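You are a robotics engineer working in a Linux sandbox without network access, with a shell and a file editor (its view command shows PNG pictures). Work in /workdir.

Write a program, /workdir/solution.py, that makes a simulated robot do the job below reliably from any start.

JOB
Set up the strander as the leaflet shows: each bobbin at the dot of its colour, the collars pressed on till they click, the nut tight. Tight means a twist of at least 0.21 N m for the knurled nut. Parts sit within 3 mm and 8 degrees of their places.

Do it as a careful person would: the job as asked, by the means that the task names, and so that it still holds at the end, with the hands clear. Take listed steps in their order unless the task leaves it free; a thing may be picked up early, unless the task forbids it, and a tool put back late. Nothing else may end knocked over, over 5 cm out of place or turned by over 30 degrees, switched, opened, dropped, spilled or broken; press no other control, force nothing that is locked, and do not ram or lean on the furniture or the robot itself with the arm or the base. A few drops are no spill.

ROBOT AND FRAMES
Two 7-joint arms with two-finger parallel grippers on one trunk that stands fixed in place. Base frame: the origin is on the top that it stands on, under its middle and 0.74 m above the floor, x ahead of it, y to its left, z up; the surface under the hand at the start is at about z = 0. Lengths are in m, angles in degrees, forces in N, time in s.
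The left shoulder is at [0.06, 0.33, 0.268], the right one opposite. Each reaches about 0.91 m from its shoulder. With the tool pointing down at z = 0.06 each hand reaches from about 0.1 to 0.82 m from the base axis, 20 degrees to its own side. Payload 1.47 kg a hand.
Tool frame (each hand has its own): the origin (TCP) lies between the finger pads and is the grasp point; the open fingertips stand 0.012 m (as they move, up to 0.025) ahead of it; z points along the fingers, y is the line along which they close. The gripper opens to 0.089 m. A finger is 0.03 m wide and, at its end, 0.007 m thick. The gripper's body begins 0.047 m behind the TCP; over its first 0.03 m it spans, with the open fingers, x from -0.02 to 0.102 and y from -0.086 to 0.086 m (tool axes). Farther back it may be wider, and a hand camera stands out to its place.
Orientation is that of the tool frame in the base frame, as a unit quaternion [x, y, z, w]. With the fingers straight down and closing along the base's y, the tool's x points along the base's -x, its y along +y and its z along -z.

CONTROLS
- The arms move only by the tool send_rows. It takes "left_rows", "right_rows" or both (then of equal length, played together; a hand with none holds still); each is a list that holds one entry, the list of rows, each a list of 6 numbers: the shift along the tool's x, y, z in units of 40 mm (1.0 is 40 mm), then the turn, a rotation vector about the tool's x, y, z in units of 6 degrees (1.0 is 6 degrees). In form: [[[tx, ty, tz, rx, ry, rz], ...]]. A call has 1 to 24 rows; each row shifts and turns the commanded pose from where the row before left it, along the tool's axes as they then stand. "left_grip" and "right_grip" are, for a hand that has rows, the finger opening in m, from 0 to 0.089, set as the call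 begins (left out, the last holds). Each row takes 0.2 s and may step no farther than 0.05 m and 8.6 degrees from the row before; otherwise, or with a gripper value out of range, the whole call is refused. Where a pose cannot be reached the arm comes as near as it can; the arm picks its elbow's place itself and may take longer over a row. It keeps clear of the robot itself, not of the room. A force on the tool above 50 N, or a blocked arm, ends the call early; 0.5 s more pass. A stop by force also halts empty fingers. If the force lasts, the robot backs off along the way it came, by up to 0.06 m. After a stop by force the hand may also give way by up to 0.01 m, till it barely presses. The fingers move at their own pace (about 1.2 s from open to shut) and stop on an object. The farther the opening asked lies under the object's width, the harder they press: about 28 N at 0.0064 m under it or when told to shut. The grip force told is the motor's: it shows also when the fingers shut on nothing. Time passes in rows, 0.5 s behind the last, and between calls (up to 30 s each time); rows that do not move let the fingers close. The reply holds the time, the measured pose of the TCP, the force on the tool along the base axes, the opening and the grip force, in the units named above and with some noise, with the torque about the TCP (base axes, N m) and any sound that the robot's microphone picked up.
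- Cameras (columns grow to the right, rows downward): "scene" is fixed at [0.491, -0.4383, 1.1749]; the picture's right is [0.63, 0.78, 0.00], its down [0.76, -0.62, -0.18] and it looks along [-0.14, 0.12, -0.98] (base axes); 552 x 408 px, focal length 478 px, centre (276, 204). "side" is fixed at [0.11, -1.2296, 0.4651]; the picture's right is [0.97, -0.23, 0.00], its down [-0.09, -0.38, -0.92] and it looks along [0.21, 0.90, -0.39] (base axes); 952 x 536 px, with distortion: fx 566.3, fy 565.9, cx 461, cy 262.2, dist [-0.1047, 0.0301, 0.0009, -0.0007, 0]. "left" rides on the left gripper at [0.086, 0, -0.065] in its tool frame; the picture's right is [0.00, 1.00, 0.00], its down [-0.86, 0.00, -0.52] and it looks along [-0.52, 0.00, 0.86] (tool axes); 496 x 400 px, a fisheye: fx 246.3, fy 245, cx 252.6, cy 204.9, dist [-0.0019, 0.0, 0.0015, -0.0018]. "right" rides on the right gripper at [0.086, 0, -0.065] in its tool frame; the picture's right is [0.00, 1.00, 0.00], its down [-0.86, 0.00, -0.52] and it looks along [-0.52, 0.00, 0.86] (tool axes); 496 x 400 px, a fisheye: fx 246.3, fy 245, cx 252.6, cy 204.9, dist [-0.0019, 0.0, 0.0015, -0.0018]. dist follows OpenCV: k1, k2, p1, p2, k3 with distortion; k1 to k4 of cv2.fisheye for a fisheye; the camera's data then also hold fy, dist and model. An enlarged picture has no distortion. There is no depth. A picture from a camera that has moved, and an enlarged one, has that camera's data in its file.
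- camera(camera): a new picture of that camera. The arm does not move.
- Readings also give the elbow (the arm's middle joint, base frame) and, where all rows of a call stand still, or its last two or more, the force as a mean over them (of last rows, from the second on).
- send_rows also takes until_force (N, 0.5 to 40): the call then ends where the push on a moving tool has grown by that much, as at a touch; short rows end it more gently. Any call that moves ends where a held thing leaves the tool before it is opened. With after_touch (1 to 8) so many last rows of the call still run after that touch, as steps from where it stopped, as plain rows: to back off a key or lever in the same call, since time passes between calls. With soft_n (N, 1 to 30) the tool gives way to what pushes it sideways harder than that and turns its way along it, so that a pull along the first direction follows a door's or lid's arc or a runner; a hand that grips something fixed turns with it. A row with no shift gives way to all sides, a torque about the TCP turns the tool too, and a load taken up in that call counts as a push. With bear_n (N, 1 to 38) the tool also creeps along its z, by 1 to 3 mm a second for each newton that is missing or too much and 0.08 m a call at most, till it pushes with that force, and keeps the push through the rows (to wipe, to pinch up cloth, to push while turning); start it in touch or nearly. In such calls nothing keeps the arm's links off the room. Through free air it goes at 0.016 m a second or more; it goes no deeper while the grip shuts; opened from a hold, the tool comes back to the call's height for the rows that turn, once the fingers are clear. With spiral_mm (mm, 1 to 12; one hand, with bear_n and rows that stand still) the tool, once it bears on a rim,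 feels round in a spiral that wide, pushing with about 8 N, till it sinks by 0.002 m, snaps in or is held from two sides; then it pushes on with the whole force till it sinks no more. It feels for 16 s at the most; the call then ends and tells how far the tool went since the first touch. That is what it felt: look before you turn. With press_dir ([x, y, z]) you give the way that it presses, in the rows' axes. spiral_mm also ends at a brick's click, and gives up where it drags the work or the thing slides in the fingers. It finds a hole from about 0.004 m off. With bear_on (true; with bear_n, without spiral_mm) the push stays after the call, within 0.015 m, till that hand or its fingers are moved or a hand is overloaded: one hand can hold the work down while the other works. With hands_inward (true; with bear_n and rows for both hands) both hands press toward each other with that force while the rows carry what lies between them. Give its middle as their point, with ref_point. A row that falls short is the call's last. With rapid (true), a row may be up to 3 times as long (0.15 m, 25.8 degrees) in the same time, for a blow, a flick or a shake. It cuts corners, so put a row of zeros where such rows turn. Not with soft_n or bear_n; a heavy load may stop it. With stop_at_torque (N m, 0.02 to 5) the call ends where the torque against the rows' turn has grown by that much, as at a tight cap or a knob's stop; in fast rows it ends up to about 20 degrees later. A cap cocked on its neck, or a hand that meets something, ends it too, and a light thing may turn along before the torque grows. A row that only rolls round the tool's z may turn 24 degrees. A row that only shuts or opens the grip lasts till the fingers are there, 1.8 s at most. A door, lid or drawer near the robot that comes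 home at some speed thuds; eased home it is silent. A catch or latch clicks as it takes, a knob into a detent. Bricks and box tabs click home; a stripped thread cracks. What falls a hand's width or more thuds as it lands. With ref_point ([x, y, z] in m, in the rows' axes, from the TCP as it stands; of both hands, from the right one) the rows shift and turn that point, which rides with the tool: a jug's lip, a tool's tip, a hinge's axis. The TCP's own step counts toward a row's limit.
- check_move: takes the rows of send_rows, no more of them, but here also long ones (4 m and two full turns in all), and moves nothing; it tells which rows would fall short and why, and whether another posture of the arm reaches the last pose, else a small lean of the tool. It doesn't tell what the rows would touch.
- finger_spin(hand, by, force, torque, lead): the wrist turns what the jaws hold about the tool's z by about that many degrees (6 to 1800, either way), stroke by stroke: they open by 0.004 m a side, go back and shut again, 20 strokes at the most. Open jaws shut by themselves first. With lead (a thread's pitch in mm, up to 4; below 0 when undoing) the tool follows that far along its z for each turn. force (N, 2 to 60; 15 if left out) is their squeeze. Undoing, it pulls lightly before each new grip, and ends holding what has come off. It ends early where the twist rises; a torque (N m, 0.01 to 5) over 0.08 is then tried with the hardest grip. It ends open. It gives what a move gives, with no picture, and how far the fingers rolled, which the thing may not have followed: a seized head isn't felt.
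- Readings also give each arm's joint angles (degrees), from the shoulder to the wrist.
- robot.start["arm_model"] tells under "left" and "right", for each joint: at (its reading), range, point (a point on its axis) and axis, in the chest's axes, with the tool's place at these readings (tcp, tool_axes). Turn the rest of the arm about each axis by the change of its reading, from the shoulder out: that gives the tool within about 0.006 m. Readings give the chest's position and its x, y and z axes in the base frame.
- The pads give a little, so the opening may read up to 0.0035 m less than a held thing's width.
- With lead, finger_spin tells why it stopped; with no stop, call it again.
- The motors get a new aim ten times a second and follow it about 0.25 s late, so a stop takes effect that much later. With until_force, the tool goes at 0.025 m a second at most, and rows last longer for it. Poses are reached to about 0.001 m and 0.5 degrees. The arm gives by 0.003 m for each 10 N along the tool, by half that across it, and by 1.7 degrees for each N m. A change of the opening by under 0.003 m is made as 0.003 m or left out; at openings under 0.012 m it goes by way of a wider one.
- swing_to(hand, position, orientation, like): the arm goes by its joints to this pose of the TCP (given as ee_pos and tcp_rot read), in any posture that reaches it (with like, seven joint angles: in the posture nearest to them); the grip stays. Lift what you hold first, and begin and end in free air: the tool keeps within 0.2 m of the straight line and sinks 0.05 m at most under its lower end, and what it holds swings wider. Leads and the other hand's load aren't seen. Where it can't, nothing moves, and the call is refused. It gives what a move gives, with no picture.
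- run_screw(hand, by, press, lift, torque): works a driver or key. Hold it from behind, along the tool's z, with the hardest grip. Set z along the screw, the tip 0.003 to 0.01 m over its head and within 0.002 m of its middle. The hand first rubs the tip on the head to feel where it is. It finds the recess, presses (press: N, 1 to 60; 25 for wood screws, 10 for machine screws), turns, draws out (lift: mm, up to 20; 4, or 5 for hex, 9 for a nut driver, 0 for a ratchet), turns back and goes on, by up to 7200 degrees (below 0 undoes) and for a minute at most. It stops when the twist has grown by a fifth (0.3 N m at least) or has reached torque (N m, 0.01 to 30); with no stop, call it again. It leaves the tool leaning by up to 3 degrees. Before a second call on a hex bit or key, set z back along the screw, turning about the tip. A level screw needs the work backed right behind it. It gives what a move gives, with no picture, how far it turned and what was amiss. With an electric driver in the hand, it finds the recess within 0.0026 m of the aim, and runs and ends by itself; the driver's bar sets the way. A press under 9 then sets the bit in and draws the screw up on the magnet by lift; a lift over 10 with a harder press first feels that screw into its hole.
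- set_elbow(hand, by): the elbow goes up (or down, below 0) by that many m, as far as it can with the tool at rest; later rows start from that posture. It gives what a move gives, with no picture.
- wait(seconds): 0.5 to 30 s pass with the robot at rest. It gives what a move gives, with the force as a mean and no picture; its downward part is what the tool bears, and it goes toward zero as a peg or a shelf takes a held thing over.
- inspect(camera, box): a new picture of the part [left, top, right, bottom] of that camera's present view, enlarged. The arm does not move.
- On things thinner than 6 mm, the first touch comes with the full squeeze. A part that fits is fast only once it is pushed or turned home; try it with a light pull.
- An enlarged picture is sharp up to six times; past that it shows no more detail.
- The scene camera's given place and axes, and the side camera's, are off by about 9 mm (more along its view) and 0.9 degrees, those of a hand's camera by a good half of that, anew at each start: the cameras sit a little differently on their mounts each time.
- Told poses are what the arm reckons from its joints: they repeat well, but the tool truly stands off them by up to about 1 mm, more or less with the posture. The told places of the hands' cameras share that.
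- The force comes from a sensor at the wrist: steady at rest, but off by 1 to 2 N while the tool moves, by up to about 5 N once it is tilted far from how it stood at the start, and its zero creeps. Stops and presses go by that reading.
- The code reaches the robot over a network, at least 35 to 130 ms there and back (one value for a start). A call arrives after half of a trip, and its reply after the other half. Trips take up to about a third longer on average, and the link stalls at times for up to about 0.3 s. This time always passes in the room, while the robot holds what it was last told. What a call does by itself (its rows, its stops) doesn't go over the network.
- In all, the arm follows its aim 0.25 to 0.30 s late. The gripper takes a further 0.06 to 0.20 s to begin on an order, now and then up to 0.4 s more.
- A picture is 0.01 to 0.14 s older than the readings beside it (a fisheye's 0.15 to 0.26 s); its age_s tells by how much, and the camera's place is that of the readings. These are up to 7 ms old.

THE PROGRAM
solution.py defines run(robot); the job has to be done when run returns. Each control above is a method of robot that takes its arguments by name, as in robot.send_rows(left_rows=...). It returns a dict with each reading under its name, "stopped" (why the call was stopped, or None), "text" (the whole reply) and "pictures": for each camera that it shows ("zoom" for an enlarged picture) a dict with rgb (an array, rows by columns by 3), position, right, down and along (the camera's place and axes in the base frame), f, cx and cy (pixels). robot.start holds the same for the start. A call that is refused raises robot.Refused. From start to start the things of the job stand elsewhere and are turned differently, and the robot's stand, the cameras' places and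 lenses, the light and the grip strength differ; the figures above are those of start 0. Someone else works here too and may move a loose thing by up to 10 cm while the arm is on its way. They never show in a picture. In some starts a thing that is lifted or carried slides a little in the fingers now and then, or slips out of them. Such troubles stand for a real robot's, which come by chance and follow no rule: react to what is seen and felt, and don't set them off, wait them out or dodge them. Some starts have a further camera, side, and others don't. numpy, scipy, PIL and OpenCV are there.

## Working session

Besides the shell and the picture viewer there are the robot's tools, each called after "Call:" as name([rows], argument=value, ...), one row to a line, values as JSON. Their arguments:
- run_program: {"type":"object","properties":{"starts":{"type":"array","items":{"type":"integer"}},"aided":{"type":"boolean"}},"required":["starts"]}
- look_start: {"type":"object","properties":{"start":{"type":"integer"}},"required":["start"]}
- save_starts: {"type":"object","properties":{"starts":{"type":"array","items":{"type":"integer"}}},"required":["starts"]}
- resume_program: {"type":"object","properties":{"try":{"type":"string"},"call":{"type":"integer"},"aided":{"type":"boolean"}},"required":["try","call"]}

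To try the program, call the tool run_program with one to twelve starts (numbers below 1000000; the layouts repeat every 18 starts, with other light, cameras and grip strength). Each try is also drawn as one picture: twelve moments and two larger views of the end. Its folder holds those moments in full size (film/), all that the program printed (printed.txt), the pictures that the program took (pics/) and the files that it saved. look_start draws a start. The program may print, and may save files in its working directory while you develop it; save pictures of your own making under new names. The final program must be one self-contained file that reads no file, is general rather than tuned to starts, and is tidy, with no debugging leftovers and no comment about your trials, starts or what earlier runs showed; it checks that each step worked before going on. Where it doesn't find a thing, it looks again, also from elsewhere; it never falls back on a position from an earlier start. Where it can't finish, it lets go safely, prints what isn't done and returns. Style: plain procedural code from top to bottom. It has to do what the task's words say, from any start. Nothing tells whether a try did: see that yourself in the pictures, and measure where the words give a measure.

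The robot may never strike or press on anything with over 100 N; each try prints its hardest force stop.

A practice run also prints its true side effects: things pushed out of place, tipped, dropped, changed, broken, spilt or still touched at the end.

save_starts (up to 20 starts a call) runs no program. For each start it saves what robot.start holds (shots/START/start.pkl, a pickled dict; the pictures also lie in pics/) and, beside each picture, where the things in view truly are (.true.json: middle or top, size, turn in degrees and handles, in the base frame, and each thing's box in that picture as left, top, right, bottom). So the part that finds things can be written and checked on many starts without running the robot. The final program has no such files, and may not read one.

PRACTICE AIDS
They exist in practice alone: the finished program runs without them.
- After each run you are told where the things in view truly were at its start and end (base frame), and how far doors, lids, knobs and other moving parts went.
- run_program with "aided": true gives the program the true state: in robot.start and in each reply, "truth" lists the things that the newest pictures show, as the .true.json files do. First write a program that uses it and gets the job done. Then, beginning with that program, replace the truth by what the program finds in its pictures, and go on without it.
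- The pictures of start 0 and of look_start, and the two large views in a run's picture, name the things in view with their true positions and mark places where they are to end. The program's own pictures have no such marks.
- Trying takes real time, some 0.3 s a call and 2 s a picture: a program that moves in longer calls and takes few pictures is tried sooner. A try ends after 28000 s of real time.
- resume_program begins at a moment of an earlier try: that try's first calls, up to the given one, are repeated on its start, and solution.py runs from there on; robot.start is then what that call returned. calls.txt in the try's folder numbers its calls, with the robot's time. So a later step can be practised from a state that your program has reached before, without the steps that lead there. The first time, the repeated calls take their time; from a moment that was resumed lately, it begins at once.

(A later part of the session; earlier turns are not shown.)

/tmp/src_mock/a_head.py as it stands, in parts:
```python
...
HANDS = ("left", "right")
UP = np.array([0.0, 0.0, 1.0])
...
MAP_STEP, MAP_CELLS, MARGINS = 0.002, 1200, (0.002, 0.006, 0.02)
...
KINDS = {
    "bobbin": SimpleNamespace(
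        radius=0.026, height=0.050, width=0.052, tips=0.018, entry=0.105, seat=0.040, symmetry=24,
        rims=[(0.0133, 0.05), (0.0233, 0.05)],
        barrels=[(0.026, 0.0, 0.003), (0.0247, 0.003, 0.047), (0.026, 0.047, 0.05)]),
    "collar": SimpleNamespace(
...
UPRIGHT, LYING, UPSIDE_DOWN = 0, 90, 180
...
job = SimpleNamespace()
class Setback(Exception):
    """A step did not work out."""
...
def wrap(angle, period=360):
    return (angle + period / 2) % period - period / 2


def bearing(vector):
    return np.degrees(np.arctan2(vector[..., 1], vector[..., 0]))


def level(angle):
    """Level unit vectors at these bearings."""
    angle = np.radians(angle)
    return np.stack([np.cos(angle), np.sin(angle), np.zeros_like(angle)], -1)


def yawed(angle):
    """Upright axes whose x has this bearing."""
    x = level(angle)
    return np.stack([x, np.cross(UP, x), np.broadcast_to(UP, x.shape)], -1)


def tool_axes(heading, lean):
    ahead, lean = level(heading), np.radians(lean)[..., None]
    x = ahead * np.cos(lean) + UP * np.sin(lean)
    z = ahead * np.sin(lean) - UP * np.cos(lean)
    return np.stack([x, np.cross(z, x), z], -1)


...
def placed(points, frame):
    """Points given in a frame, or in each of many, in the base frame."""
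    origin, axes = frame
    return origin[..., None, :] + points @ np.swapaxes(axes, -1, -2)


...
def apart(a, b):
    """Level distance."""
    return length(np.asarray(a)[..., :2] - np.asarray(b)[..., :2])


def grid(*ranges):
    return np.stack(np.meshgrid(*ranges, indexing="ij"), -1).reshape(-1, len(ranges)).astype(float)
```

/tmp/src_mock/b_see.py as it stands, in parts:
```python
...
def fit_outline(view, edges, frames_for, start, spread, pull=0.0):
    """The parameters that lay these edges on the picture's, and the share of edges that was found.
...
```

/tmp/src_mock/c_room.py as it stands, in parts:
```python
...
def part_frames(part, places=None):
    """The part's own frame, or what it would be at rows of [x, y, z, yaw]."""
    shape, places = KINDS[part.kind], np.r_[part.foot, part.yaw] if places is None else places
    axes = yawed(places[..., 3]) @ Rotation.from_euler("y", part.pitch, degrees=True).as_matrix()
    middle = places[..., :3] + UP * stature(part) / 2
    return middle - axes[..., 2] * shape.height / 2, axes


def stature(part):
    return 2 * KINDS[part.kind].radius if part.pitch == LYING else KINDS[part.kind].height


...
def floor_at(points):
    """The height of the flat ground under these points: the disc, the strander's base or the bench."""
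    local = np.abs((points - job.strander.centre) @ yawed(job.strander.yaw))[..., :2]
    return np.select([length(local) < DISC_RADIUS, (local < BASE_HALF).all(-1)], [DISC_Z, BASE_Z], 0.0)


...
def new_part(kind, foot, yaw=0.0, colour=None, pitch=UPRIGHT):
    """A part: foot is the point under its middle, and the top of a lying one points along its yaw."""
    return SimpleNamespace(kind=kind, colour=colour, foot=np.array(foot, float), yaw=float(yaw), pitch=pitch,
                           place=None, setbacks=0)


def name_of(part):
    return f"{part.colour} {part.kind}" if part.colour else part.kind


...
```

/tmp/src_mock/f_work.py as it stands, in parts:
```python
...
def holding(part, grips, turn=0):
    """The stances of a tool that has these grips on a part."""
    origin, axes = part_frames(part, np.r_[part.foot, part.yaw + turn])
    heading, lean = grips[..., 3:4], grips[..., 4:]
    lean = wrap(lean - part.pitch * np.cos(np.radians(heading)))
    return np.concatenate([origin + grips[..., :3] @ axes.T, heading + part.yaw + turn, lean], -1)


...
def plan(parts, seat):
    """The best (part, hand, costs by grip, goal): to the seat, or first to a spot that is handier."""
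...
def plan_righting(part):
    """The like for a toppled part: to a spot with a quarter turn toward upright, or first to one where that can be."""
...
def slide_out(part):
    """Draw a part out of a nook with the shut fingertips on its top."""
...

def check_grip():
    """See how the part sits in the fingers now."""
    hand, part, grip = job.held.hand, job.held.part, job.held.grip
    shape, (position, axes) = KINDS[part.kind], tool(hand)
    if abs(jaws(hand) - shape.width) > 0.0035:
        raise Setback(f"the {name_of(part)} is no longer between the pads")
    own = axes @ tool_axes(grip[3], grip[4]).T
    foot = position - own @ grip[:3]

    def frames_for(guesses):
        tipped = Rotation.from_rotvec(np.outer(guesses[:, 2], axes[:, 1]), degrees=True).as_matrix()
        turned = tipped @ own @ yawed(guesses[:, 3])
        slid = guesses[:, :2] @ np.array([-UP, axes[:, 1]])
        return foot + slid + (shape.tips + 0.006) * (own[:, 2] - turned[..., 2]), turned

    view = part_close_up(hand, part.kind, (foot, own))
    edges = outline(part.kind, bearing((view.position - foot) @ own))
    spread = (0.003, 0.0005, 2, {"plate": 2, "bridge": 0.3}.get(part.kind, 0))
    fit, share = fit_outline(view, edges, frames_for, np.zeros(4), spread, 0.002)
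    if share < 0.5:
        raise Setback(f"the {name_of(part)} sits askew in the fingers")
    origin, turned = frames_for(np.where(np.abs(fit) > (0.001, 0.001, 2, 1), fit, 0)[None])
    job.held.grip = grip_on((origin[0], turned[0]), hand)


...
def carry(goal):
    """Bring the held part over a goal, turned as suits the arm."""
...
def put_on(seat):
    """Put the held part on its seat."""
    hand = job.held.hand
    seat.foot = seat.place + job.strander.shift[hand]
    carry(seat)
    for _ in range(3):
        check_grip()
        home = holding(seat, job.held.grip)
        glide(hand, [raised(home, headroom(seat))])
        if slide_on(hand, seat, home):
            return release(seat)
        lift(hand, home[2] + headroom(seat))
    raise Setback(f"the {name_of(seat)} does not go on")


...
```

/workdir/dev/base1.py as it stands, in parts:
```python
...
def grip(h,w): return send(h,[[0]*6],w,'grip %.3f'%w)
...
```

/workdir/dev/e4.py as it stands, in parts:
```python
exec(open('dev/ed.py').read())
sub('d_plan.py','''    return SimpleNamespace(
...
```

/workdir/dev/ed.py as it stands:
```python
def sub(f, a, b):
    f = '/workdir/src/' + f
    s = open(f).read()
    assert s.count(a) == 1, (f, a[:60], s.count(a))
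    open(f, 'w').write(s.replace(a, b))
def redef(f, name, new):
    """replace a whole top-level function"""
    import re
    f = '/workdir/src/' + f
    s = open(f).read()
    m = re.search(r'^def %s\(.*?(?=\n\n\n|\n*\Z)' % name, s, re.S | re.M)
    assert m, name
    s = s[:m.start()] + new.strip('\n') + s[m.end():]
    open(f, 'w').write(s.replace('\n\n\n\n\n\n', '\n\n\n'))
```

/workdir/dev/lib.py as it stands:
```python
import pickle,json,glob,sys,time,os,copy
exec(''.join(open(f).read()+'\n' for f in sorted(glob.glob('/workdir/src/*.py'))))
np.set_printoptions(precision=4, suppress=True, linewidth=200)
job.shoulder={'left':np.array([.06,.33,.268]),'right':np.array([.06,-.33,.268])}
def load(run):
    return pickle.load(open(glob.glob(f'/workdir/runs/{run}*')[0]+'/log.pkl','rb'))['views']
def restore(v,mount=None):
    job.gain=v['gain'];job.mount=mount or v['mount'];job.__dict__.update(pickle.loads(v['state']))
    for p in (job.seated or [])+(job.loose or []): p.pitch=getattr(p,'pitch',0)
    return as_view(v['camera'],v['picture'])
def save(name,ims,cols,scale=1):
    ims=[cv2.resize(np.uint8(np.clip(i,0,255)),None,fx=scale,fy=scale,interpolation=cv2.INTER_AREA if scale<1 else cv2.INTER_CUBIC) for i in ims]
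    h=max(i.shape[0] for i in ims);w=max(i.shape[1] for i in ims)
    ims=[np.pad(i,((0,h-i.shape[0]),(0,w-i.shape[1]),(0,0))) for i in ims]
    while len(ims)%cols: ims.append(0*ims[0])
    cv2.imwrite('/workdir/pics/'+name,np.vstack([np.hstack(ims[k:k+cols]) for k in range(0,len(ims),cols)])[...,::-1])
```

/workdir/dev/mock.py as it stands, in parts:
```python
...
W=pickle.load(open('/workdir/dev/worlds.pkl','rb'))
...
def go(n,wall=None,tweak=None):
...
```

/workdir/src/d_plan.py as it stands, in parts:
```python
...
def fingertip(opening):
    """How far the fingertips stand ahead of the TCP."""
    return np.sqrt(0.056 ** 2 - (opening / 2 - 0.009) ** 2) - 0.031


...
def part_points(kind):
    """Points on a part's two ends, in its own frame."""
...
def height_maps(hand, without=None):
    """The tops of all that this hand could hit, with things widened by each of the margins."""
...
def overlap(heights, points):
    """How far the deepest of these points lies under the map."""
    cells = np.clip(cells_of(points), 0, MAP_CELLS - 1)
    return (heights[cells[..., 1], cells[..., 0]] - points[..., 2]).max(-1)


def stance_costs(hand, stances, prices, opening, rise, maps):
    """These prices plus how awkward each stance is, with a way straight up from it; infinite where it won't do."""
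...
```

View /workdir/pics/m.png

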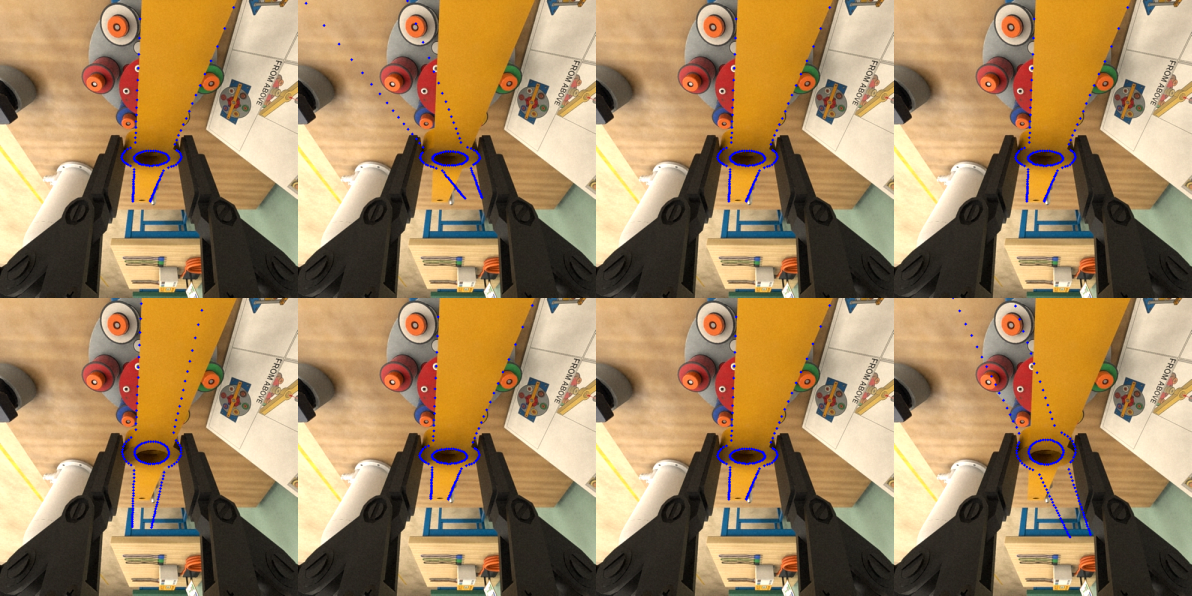

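```bash
cd /workdir && cat > dev/e5.py <<'E'
exec(open('dev/ed.py').read())
sub('f_work.py','''    spread = (0.003, 0.0005, 2, {"plate": 2, "bridge": 0.3}.get(part.kind, 0))
    fit, share = fit_outline(view, edges, frames_for, np.zeros(4), spread, 0.002)
    if share < 0.5:
        raise Setback(f"the {name_of(part)} sits askew in the fingers")
''','''    for tip, turn, least in ((2, {"plate": 2, "bridge": 0.3}, 0.65), (6, {"plate": 4, "bridge": 4}, 0.5)):
        spread = (0.003, 0.0005, tip, turn.get(part.kind, 0))
        fit, share = fit_outline(view, edges, frames_for, np.zeros(4), spread, 0.002)
        if share > least:
            break
    else:
        raise Setback(f"the {name_of(part)} sits askew in the fingers")
''')
sub('f_work.py','''        check_grip()
        home = holding(seat, job.held.grip)
''','''        grip = job.held.grip
        check_grip()
        if np.abs(wrap(job.held.grip[3:] - grip[3:])).max() > 5:
            carry(seat)
            continue
        home = holding(seat, job.held.grip)
''')
sub('f_work.py','''    carry(seat)
    for _ in range(3):
''','''    carry(seat)
    for _ in range(4):
''')
E
python3 dev/e5.py; cat > dev/drops.py <<'E'
"""sample where slipped parts might come to rest -> dev/drops.pkl"""
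__name__='x'
exec(open('/workdir/dev/mock.py').read())
OUT=[];rng=np.random.default_rng(int(sys.argv[1]));_follow=follow
def floor_for(part,p):
    if part.kind!='bobbin' and KINDS[part.kind].radius<0.02:
        for s in job.seated:
            if s.kind=='bobbin' and apart(p,s.foot)<0.026: return 0.09
    return float(floor_at(p))
def free(part,H):
    pts=placed(np.r_[part_points(part.kind),[[0,0,0]],0.75*part_points(part.kind)],part_frames(part));pts[:,2]=part.foot[2]+0.001
    return overlap(H,pts)<=0
def follow(hand,way):
    if job.held and job.held.part.kind in ('bobbin','collar','nut','die'):
        src=job.held.part
        global MARGINS
        M=MARGINS;MARGINS=(0.001,);sh=job.shoulder;H=height_maps(hand)[0];MARGINS=M
        for _ in range(2):
            t=0 if rng.random()<0.3 else rng.uniform(0,6.3)
            k=int(np.clip((t-1.2)/0.2,0,len(way)-1));p=way[k,:3]*(1,1,0)
            lying=rng.random()<{'bobbin':0.5,'collar':0.2}.get(src.kind,0.3)
            d=level(rng.uniform(0,360));dist=min(rng.exponential(0.06 if lying else 0.04),0.2)
            part=new_part(src.kind,p,bearing(d)+90+rng.normal()*30,src.colour,LYING*lying);ok=None;z=1
            for s in np.arange(0,0.3,0.002):
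                q=p+s*d;z=min(z,floor_for(part,q)) if ok is not None else floor_for(part,q);part.foot=q+z*UP
                if free(part,H): ok=part.foot.copy()
                elif ok is not None and (z==ok[2]): break
                if ok is not None and s>=dist: break
            if ok is not None:
                part.foot=ok
                OUT.append(dict(n=N,part=part,t=t,loose=copy.deepcopy(job.loose),seated=copy.deepcopy(job.seated),seat=copy.deepcopy(job.steps and [s for st in job.steps for s in st][0])))
    return _follow(hand,way)
for N in map(int,sys.argv[2:]): go(N)
pickle.dump(OUT,open(f'/workdir/dev/drops{sys.argv[1]}.pkl','wb'));print(len(OUT))
E
export OMP_NUM_THREADS=1; python3 dev/drops.py 0 0 2 4 6 8 10 12 14 16 2>&1 | tail -1 & python3 dev/drops.py 1 1 3 5 7 9 11 13 15 17 2>&1 | tail -1; wait
cat > dev/t23.py <<'E'
__name__='x'
exec(open('/workdir/dev/mock.py').read())
class Planned(Exception): pass
def park(h): raise Planned()
def setup(D):
    vars(job).update(copy.deepcopy(W[D['n']%18]));job.strander.shift={h:np.zeros(3) for h in HANDS}
    part=copy.deepcopy(D['part'])
    vars(job).update(loose=D['loose']+[part],seated=D['seated'],snags=[],random=np.random.default_rng(0));return part
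def solve(D):
    part=setup(D)
    part,hand,costs,goal=plan_righting(part) if part.pitch else plan([part],D['seat'])
    if np.isfinite(costs.min()): return 'grip'
    try: slide_out(part)
    except Planned: return 'slide'
    except Setback: return 'FAIL'
if __name__=='x' and len(sys.argv)>1:
  import collections
  DD=pickle.load(open(f'dev/drops{sys.argv[1]}.pkl','rb'));C=collections.Counter();bad=[]
  only=pickle.load(open(f'dev/bad{sys.argv[1]}.pkl','rb')) if sys.argv[2:] else range(len(DD))
  for i in only:
    D=DD[i];r=solve(D);p=D['part'];C[r]+=1
    if r!='grip': bad.append(i)
    if r=='FAIL' or sys.argv[2:]:
        l=(p.foot-job.strander.centre)@yawed(job.wall_yaw)
        print(i,r,'L%d'%D['n'],p.kind,p.pitch,'t%.1f'%D['t'],(l*1000).round().astype(int),'yaw',round(wrap(p.yaw-job.wall_yaw,180)),'shoulders',[round(float(apart(p.foot,s)),2) for s in job.shoulder.values()],'near %.3f'%min([apart(p.foot,o.foot) for o in D['loose']]+[1]),flush=True)
  print(C)
  if not sys.argv[2:]: pickle.dump(bad,open(f'dev/bad{sys.argv[1]}.pkl','wb'))
E
nohup python3 dev/t23.py 0 > /tmp/d0.txt 2>&1 & nohup python3 dev/t23.py 1 > /tmp/d1.txt 2>&1 & sleep 330; cat /tmp/d0.txt /tmp/d1.txt
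```

```text
255
252
40 FAIL L2 collar 90 t5.0 [-5 28 38] yaw -26 shoulders [0.44, 0.4] near 0.154
41 FAIL L2 collar 90 t6.2 [ 7 64 38] yaw -17 shoulders [0.42, 0.44] near 0.183
47 FAIL L2 collar 0 t6.2 [-10 -48  38] yaw 33 shoulders [0.5, 0.34] near 0.140
85 FAIL L4 die 0 t3.7 [-44 127  12] yaw 72 shoulders [0.27, 0.55] near 1.000
111 FAIL L6 die 0 t5.5 [  28 -110   38] yaw -28 shoulders [0.35, 0.55] near 1.000
147 FAIL L10 bobbin 90 t5.4 [-22 -66  38] yaw -44 shoulders [0.46, 0.36] near 0.135
153 FAIL L10 collar 0 t5.3 [-9 96 38] yaw -70 shoulders [0.35, 0.5] near 0.217
5 FAIL L1 bobbin 90 t3.3 [-53  19  38] yaw 16 shoulders [0.6, 0.23] near 0.193
23 FAIL L1 collar 0 t5.0 [ 5 39 38] yaw -84 shoulders [0.6, 0.29] near 0.442
54 FAIL L3 die 0 t6.0 [-50 -30  38] yaw -84 shoulders [0.24, 0.59] near 1.000
68 FAIL L5 collar 0 t2.6 [   0 -116   38] yaw 20 shoulders [0.48, 0.37] near 0.097
72 FAIL L5 collar 0 t4.6 [  4 -85  38] yaw -41 shoulders [0.45, 0.4] near 0.117
73 FAIL L5 collar 0 t4.5 [ -5 -87  38] yaw -83 shoulders [0.45, 0.39] near 0.109
77 FAIL L5 collar 0 t2.7 [ -17 -105   38] yaw 64 shoulders [0.46, 0.37] near 0.088
101 FAIL L7 collar 0 t5.2 [-52 -16  38] yaw -2 shoulders [0.36, 0.42] near 0.175
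106 FAIL L7 collar 90 t3.2 [ 55 -21  38] yaw 12 shoulders [0.44, 0.48] near 0.287
115 FAIL L9 bobbin 90 t2.3 [-8 92 38] yaw -33 shoulders [0.26, 0.72] near 0.192
127 FAIL L9 collar 0 t3.9 [-35   7  38] yaw -65 shoulders [0.24, 0.63] near 0.198
132 FAIL L9 collar 90 t5.8 [133  -8   0] yaw 86 shoulders [0.41, 0.7] near 0.084
154 FAIL L11 collar 0 t3.5 [  55 -120   12] yaw 19 shoulders [0.77, 0.32] near 0.046
169 FAIL L13 bobbin 90 t2.8 [-11 158  12] yaw 25 shoulders [0.49, 0.35] near 0.115
180 FAIL L13 collar 0 t5.2 [ 51 -14  38] yaw 21 shoulders [0.67, 0.32] near 0.173
186 FAIL L13 collar 0 t5.1 [ 51 -18  38] yaw 8 shoulders [0.68, 0.32] near 0.169
191 FAIL L13 nut 0 t5.1 [  10 -101   38] yaw 2 shoulders [0.74, 0.28] near 0.235
```

```bash
sleep 100; tail -n +8 /tmp/d0.txt; tail -n +18 /tmp/d1.txt; cd /workdir; python3 - <<'E'
import pickle,collections,numpy as np
exec(open('/workdir/dev/lib.py').read())
DD=pickle.load(open('dev/drops0.pkl','rb'))+pickle.load(open('dev/drops1.pkl','rb'))
print(collections.Counter((d['part'].kind,d['part'].pitch,round(d['part'].foot[2],3)) for d in DD).most_common())
E
```

```text
196 FAIL L12 die 90 t5.7 [-49 -38  38] yaw -84 shoulders [0.65, 0.22] near 1.000
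209 FAIL L14 collar 90 t3.8 [-47  11  38] yaw 65 shoulders [0.31, 0.49] near 0.151
224 FAIL L16 bobbin 90 t5.1 [-30  84  38] yaw -41 shoulders [0.24, 0.7] near 0.124
229 FAIL L16 bobbin 90 t3.5 [-3 26 38] yaw 3 shoulders [0.27, 0.66] near 0.176
240 FAIL L16 collar 90 t6.3 [ -56 -122   12] yaw -27 shoulders [0.29, 0.5] near 0.086
Counter({'grip': 207, 'slide': 33, 'FAIL': 12})
199 FAIL L15 bobbin 90 t0.0 [  2 296   0] yaw 84 shoulders [0.86, 0.84] near 0.113
203 FAIL L15 bobbin 90 t4.4 [-18 102  38] yaw -60 shoulders [0.68, 0.67] near 0.183
211 FAIL L15 collar 0 t5.8 [-56  38  38] yaw 15 shoulders [0.61, 0.64] near 0.221
226 FAIL L15 die 0 t6.1 [34 52 90] yaw -48 shoulders [0.67, 0.61] near 1.000
227 FAIL L17 bobbin 90 t2.3 [ 11 155  12] yaw -33 shoulders [0.36, 0.52] near 0.110
239 FAIL L17 collar 90 t3.6 [  23 -138   12] yaw 63 shoulders [0.59, 0.32] near 0.041
243 FAIL L17 collar 0 t4.1 [ 15 -50  38] yaw -32 shoulders [0.51, 0.36] near 0.124
Counter({'grip': 201, 'slide': 30, 'FAIL': 24})
[(('collar', 0, np.float64(0.0)), 110), (('bobbin', 90, np.float64(0.0)), 79), (('bobbin', 0, np.float64(0.0)), 70), (('bobbin', 90, np.float64(0.038)), 33), (('collar', 90, np.float64(0.0)), 31), (('collar', 0, np.float64(0.038)), 28), (('collar', 0, np.float64(0.09)), 27), (('bobbin', 0, np.float64(0.038)), 27), (('nut', 0, np.float64(0.0)), 22), (('die', 0, np.float64(0.0)), 16), (('die', 90, np.float64(0.0)), 11), (('collar', 0, np.float64(0.012)), 9), (('nut', 90, np.float64(0.0)), 9), (('bobbin', 90, np.float64(0.012)), 8), (('collar', 90, np.float64(0.038)), 5), (('collar', 90, np.float64(0.09)), 5), (('collar', 90, np.float64(0.012)), 3), (('die', 0, np.float64(0.012)), 3), (('nut', 0, np.float64(0.038)), 3), (('die', 0, np.float64(0.09)), 3), (('die', 0, np.float64(0.038)), 2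), (('nut', 0, np.float64(0.012)), 1), (('die', 90, np.float64(0.038)), 1), (('nut', 90, np.float64(0.09)), 1)]
```

```bash
cd /workdir && cat > dev/t24.py <<'E'
import sys;ARG=sys.argv[1];sys.argv=sys.argv[:1]
exec(open('/workdir/dev/t23.py').read())
def level_grips(part,headings,leans,pads,tipzs,width,off=0):
    h,l,o,tz=grid(headings,leans,pads,tipzs).T
    height=np.maximum(tz+(o*np.sign(l))*np.abs(np.sin(np.radians(l))),0.002+(0.015+o*np.sign(l))*np.abs(np.sin(np.radians(l))))
    anchor=np.column_stack([o,0*l,np.full(len(l),fingertip(width))])
    pos=part.foot+np.outer(height,UP)-np.einsum('nij,nj->ni',tool_axes(h+part.yaw,l),anchor)
    return np.column_stack([pos,h+part.yaw,l]),np.where(height<(stature(part)-0.005 if not part.pitch else KINDS[part.kind].radius+off),0,np.inf)
def ok(part,S,P,opening):
    return min(stance_costs(h,S,P,opening,0.07,M[h]).min() for h in HANDS)<np.inf
DD=pickle.load(open(f'dev/drops{ARG}.pkl','rb'))
import collections;C=collections.Counter()
for i in pickle.load(open(f'dev/bad{ARG}.pkl','rb')):
    D=DD[i];r=solve(D);part=setup(D);k=KINDS[part.kind];M={h:height_maps(h,part) for h in HANDS};res=''
    L=np.arange(-50,61,10);pads=[-0.011,-0.006,0,0.006,0.011]
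    for extra in (0.01,0.005):
        if part.pitch:
            a=ok(part,*level_grips(part,[0,180],L,pads,[k.radius-0.003],k.width),k.width+extra)
            a2=ok(part,*level_grips(part,[-15,15,165,195],L,pads,[k.radius-0.003],k.width),k.width+extra+0.25*k.height)
            b=ok(part,*level_grips(part,[90,270],L,pads,[k.radius*0.8,k.radius*1.3],k.height,k.radius*0.5),k.height+extra)
            res+=' %s%s%s'%('S' if a else '-','s' if a2 else '-','E' if b else '-')
        else:
            a=ok(part,*level_grips(part,np.arange(0,360,15),L,pads,[k.tips,k.height-min(0.012,k.height*0.4)],k.width),k.width+extra)
            b=ok(part,*level_grips(part,np.arange(0,360,5),L,pads,[k.height-min(0.012,k.height*0.4)],k.width),k.width+extra)
            res+=' %s%s'%('H' if a else '-','F' if b else '-')
    l=(part.foot-job.strander.centre)@yawed(job.wall_yaw);C[(r,bool(part.pitch),res)]+=1
    if r=='FAIL': print(i,part.kind,part.pitch,(l*1000).round().astype(int),res,flush=True)
print(sorted(C.items()))
E
export OMP_NUM_THREADS=1; python3 dev/t24.py 0 > /tmp/d0.txt 2>&1 & python3 dev/t24.py 1 > /tmp/d1.txt 2>&1; wait; cat /tmp/d0.txt /tmp/d1.txt
```

```text
40 collar 90 [-5 28 38]  -sE ---
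41 collar 90 [ 7 64 38]  --- ---
47 collar 0 [-10 -48  38]  -- --
85 die 0 [-44 127  12]  HF HF
111 die 0 [  28 -110   38]  -- --
147 bobbin 90 [-22 -66  38]  S-E -sE
153 collar 0 [-9 96 38]  -- --
196 die 90 [-49 -38  38]  --- ---
209 collar 90 [-47  11  38]  --- ---
224 bobbin 90 [-30  84  38]  -sE -sE
229 bobbin 90 [-3 26 38]  --E --E
240 collar 90 [ -56 -122   12]  --E --E
[(('FAIL', False, ' -- --'), 3), (('FAIL', False, ' HF HF'), 1), (('FAIL', True, ' --- ---'), 3), (('FAIL', True, ' --E --E'), 2), (('FAIL', True, ' -sE ---'), 1), (('FAIL', True, ' -sE -sE'), 1), (('FAIL', True, ' S-E -sE'), 1), (('slide', False, ' -- --'), 5), (('slide', False, ' -F HF'), 1), (('slide', True, ' --- ---'), 2), (('slide', True, ' --- --E'), 1), (('slide', True, ' --E ---'), 1), (('slide', True, ' --E --E'), 12), (('slide', True, ' --E S-E'), 1), (('slide', True, ' -sE -sE'), 4), (('slide', True, ' S-E SsE'), 1), (('slide', True, ' Ss- Ss-'), 1), (('slide', True, ' SsE SsE'), 4)]
5 bobbin 90 [-53  19  38]  --- ---
23 collar 0 [ 5 39 38]  -F HF
54 die 0 [-50 -30  38]  -- --
68 collar 0 [   0 -116   38]  HF HF
72 collar 0 [  4 -85  38]  -- --
73 collar 0 [ -5 -87  38]  -- --
77 collar 0 [ -17 -105   38]  -- --
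101 collar 0 [-52 -16  38]  -- --
106 collar 90 [ 55 -21  38]  --- ---
115 bobbin 90 [-8 92 38]  S-E S-E
127 collar 0 [-35   7  38]  HF -F
132 collar 90 [133  -8   0]  --- ---
154 collar 0 [  55 -120   12]  HF HF
169 bobbin 90 [-11 158  12]  -sE -sE
180 collar 0 [ 51 -14  38]  -- --
186 collar 0 [ 51 -18  38]  -- --
191 nut 0 [  10 -101   38]  -- --
199 bobbin 90 [  2 296   0]  --- ---
203 bobbin 90 [-18 102  38]  --E --E
211 collar 0 [-56  38  38]  -- --
226 die 0 [34 52 90]  -- --
227 bobbin 90 [ 11 155  12]  --E --E
239 collar 90 [  23 -138   12]  --- --E
243 collar 0 [ 15 -50  38]  -- -F
[(('FAIL', False, ' -- --'), 10), (('FAIL', False, ' -- -F'), 1), (('FAIL', False, ' -F HF'), 1), (('FAIL', False, ' HF -F'), 1), (('FAIL', False, ' HF HF'), 2), (('FAIL', True, ' --- ---'), 4), (('FAIL', True, ' --- --E'), 1), (('FAIL', True, ' --E --E'), 2), (('FAIL', True, ' -sE -sE'), 1), (('FAIL', True, ' S-E S-E'), 1), (('slide', False, ' -- --'), 8), (('slide', False, ' -F HF'), 1), (('slide', False, ' HF HF'), 1), (('slide', True, ' --- ---'), 2), (('slide', True, ' --- --E'), 1), (('slide', True, ' --E --E'), 3), (('slide', True, ' -sE -sE'), 8), (('slide', True, ' -sE SsE'), 1), (('slide', True, ' Ss- Ss-'), 1), (('slide', True, ' SsE SsE'), 4)]
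```

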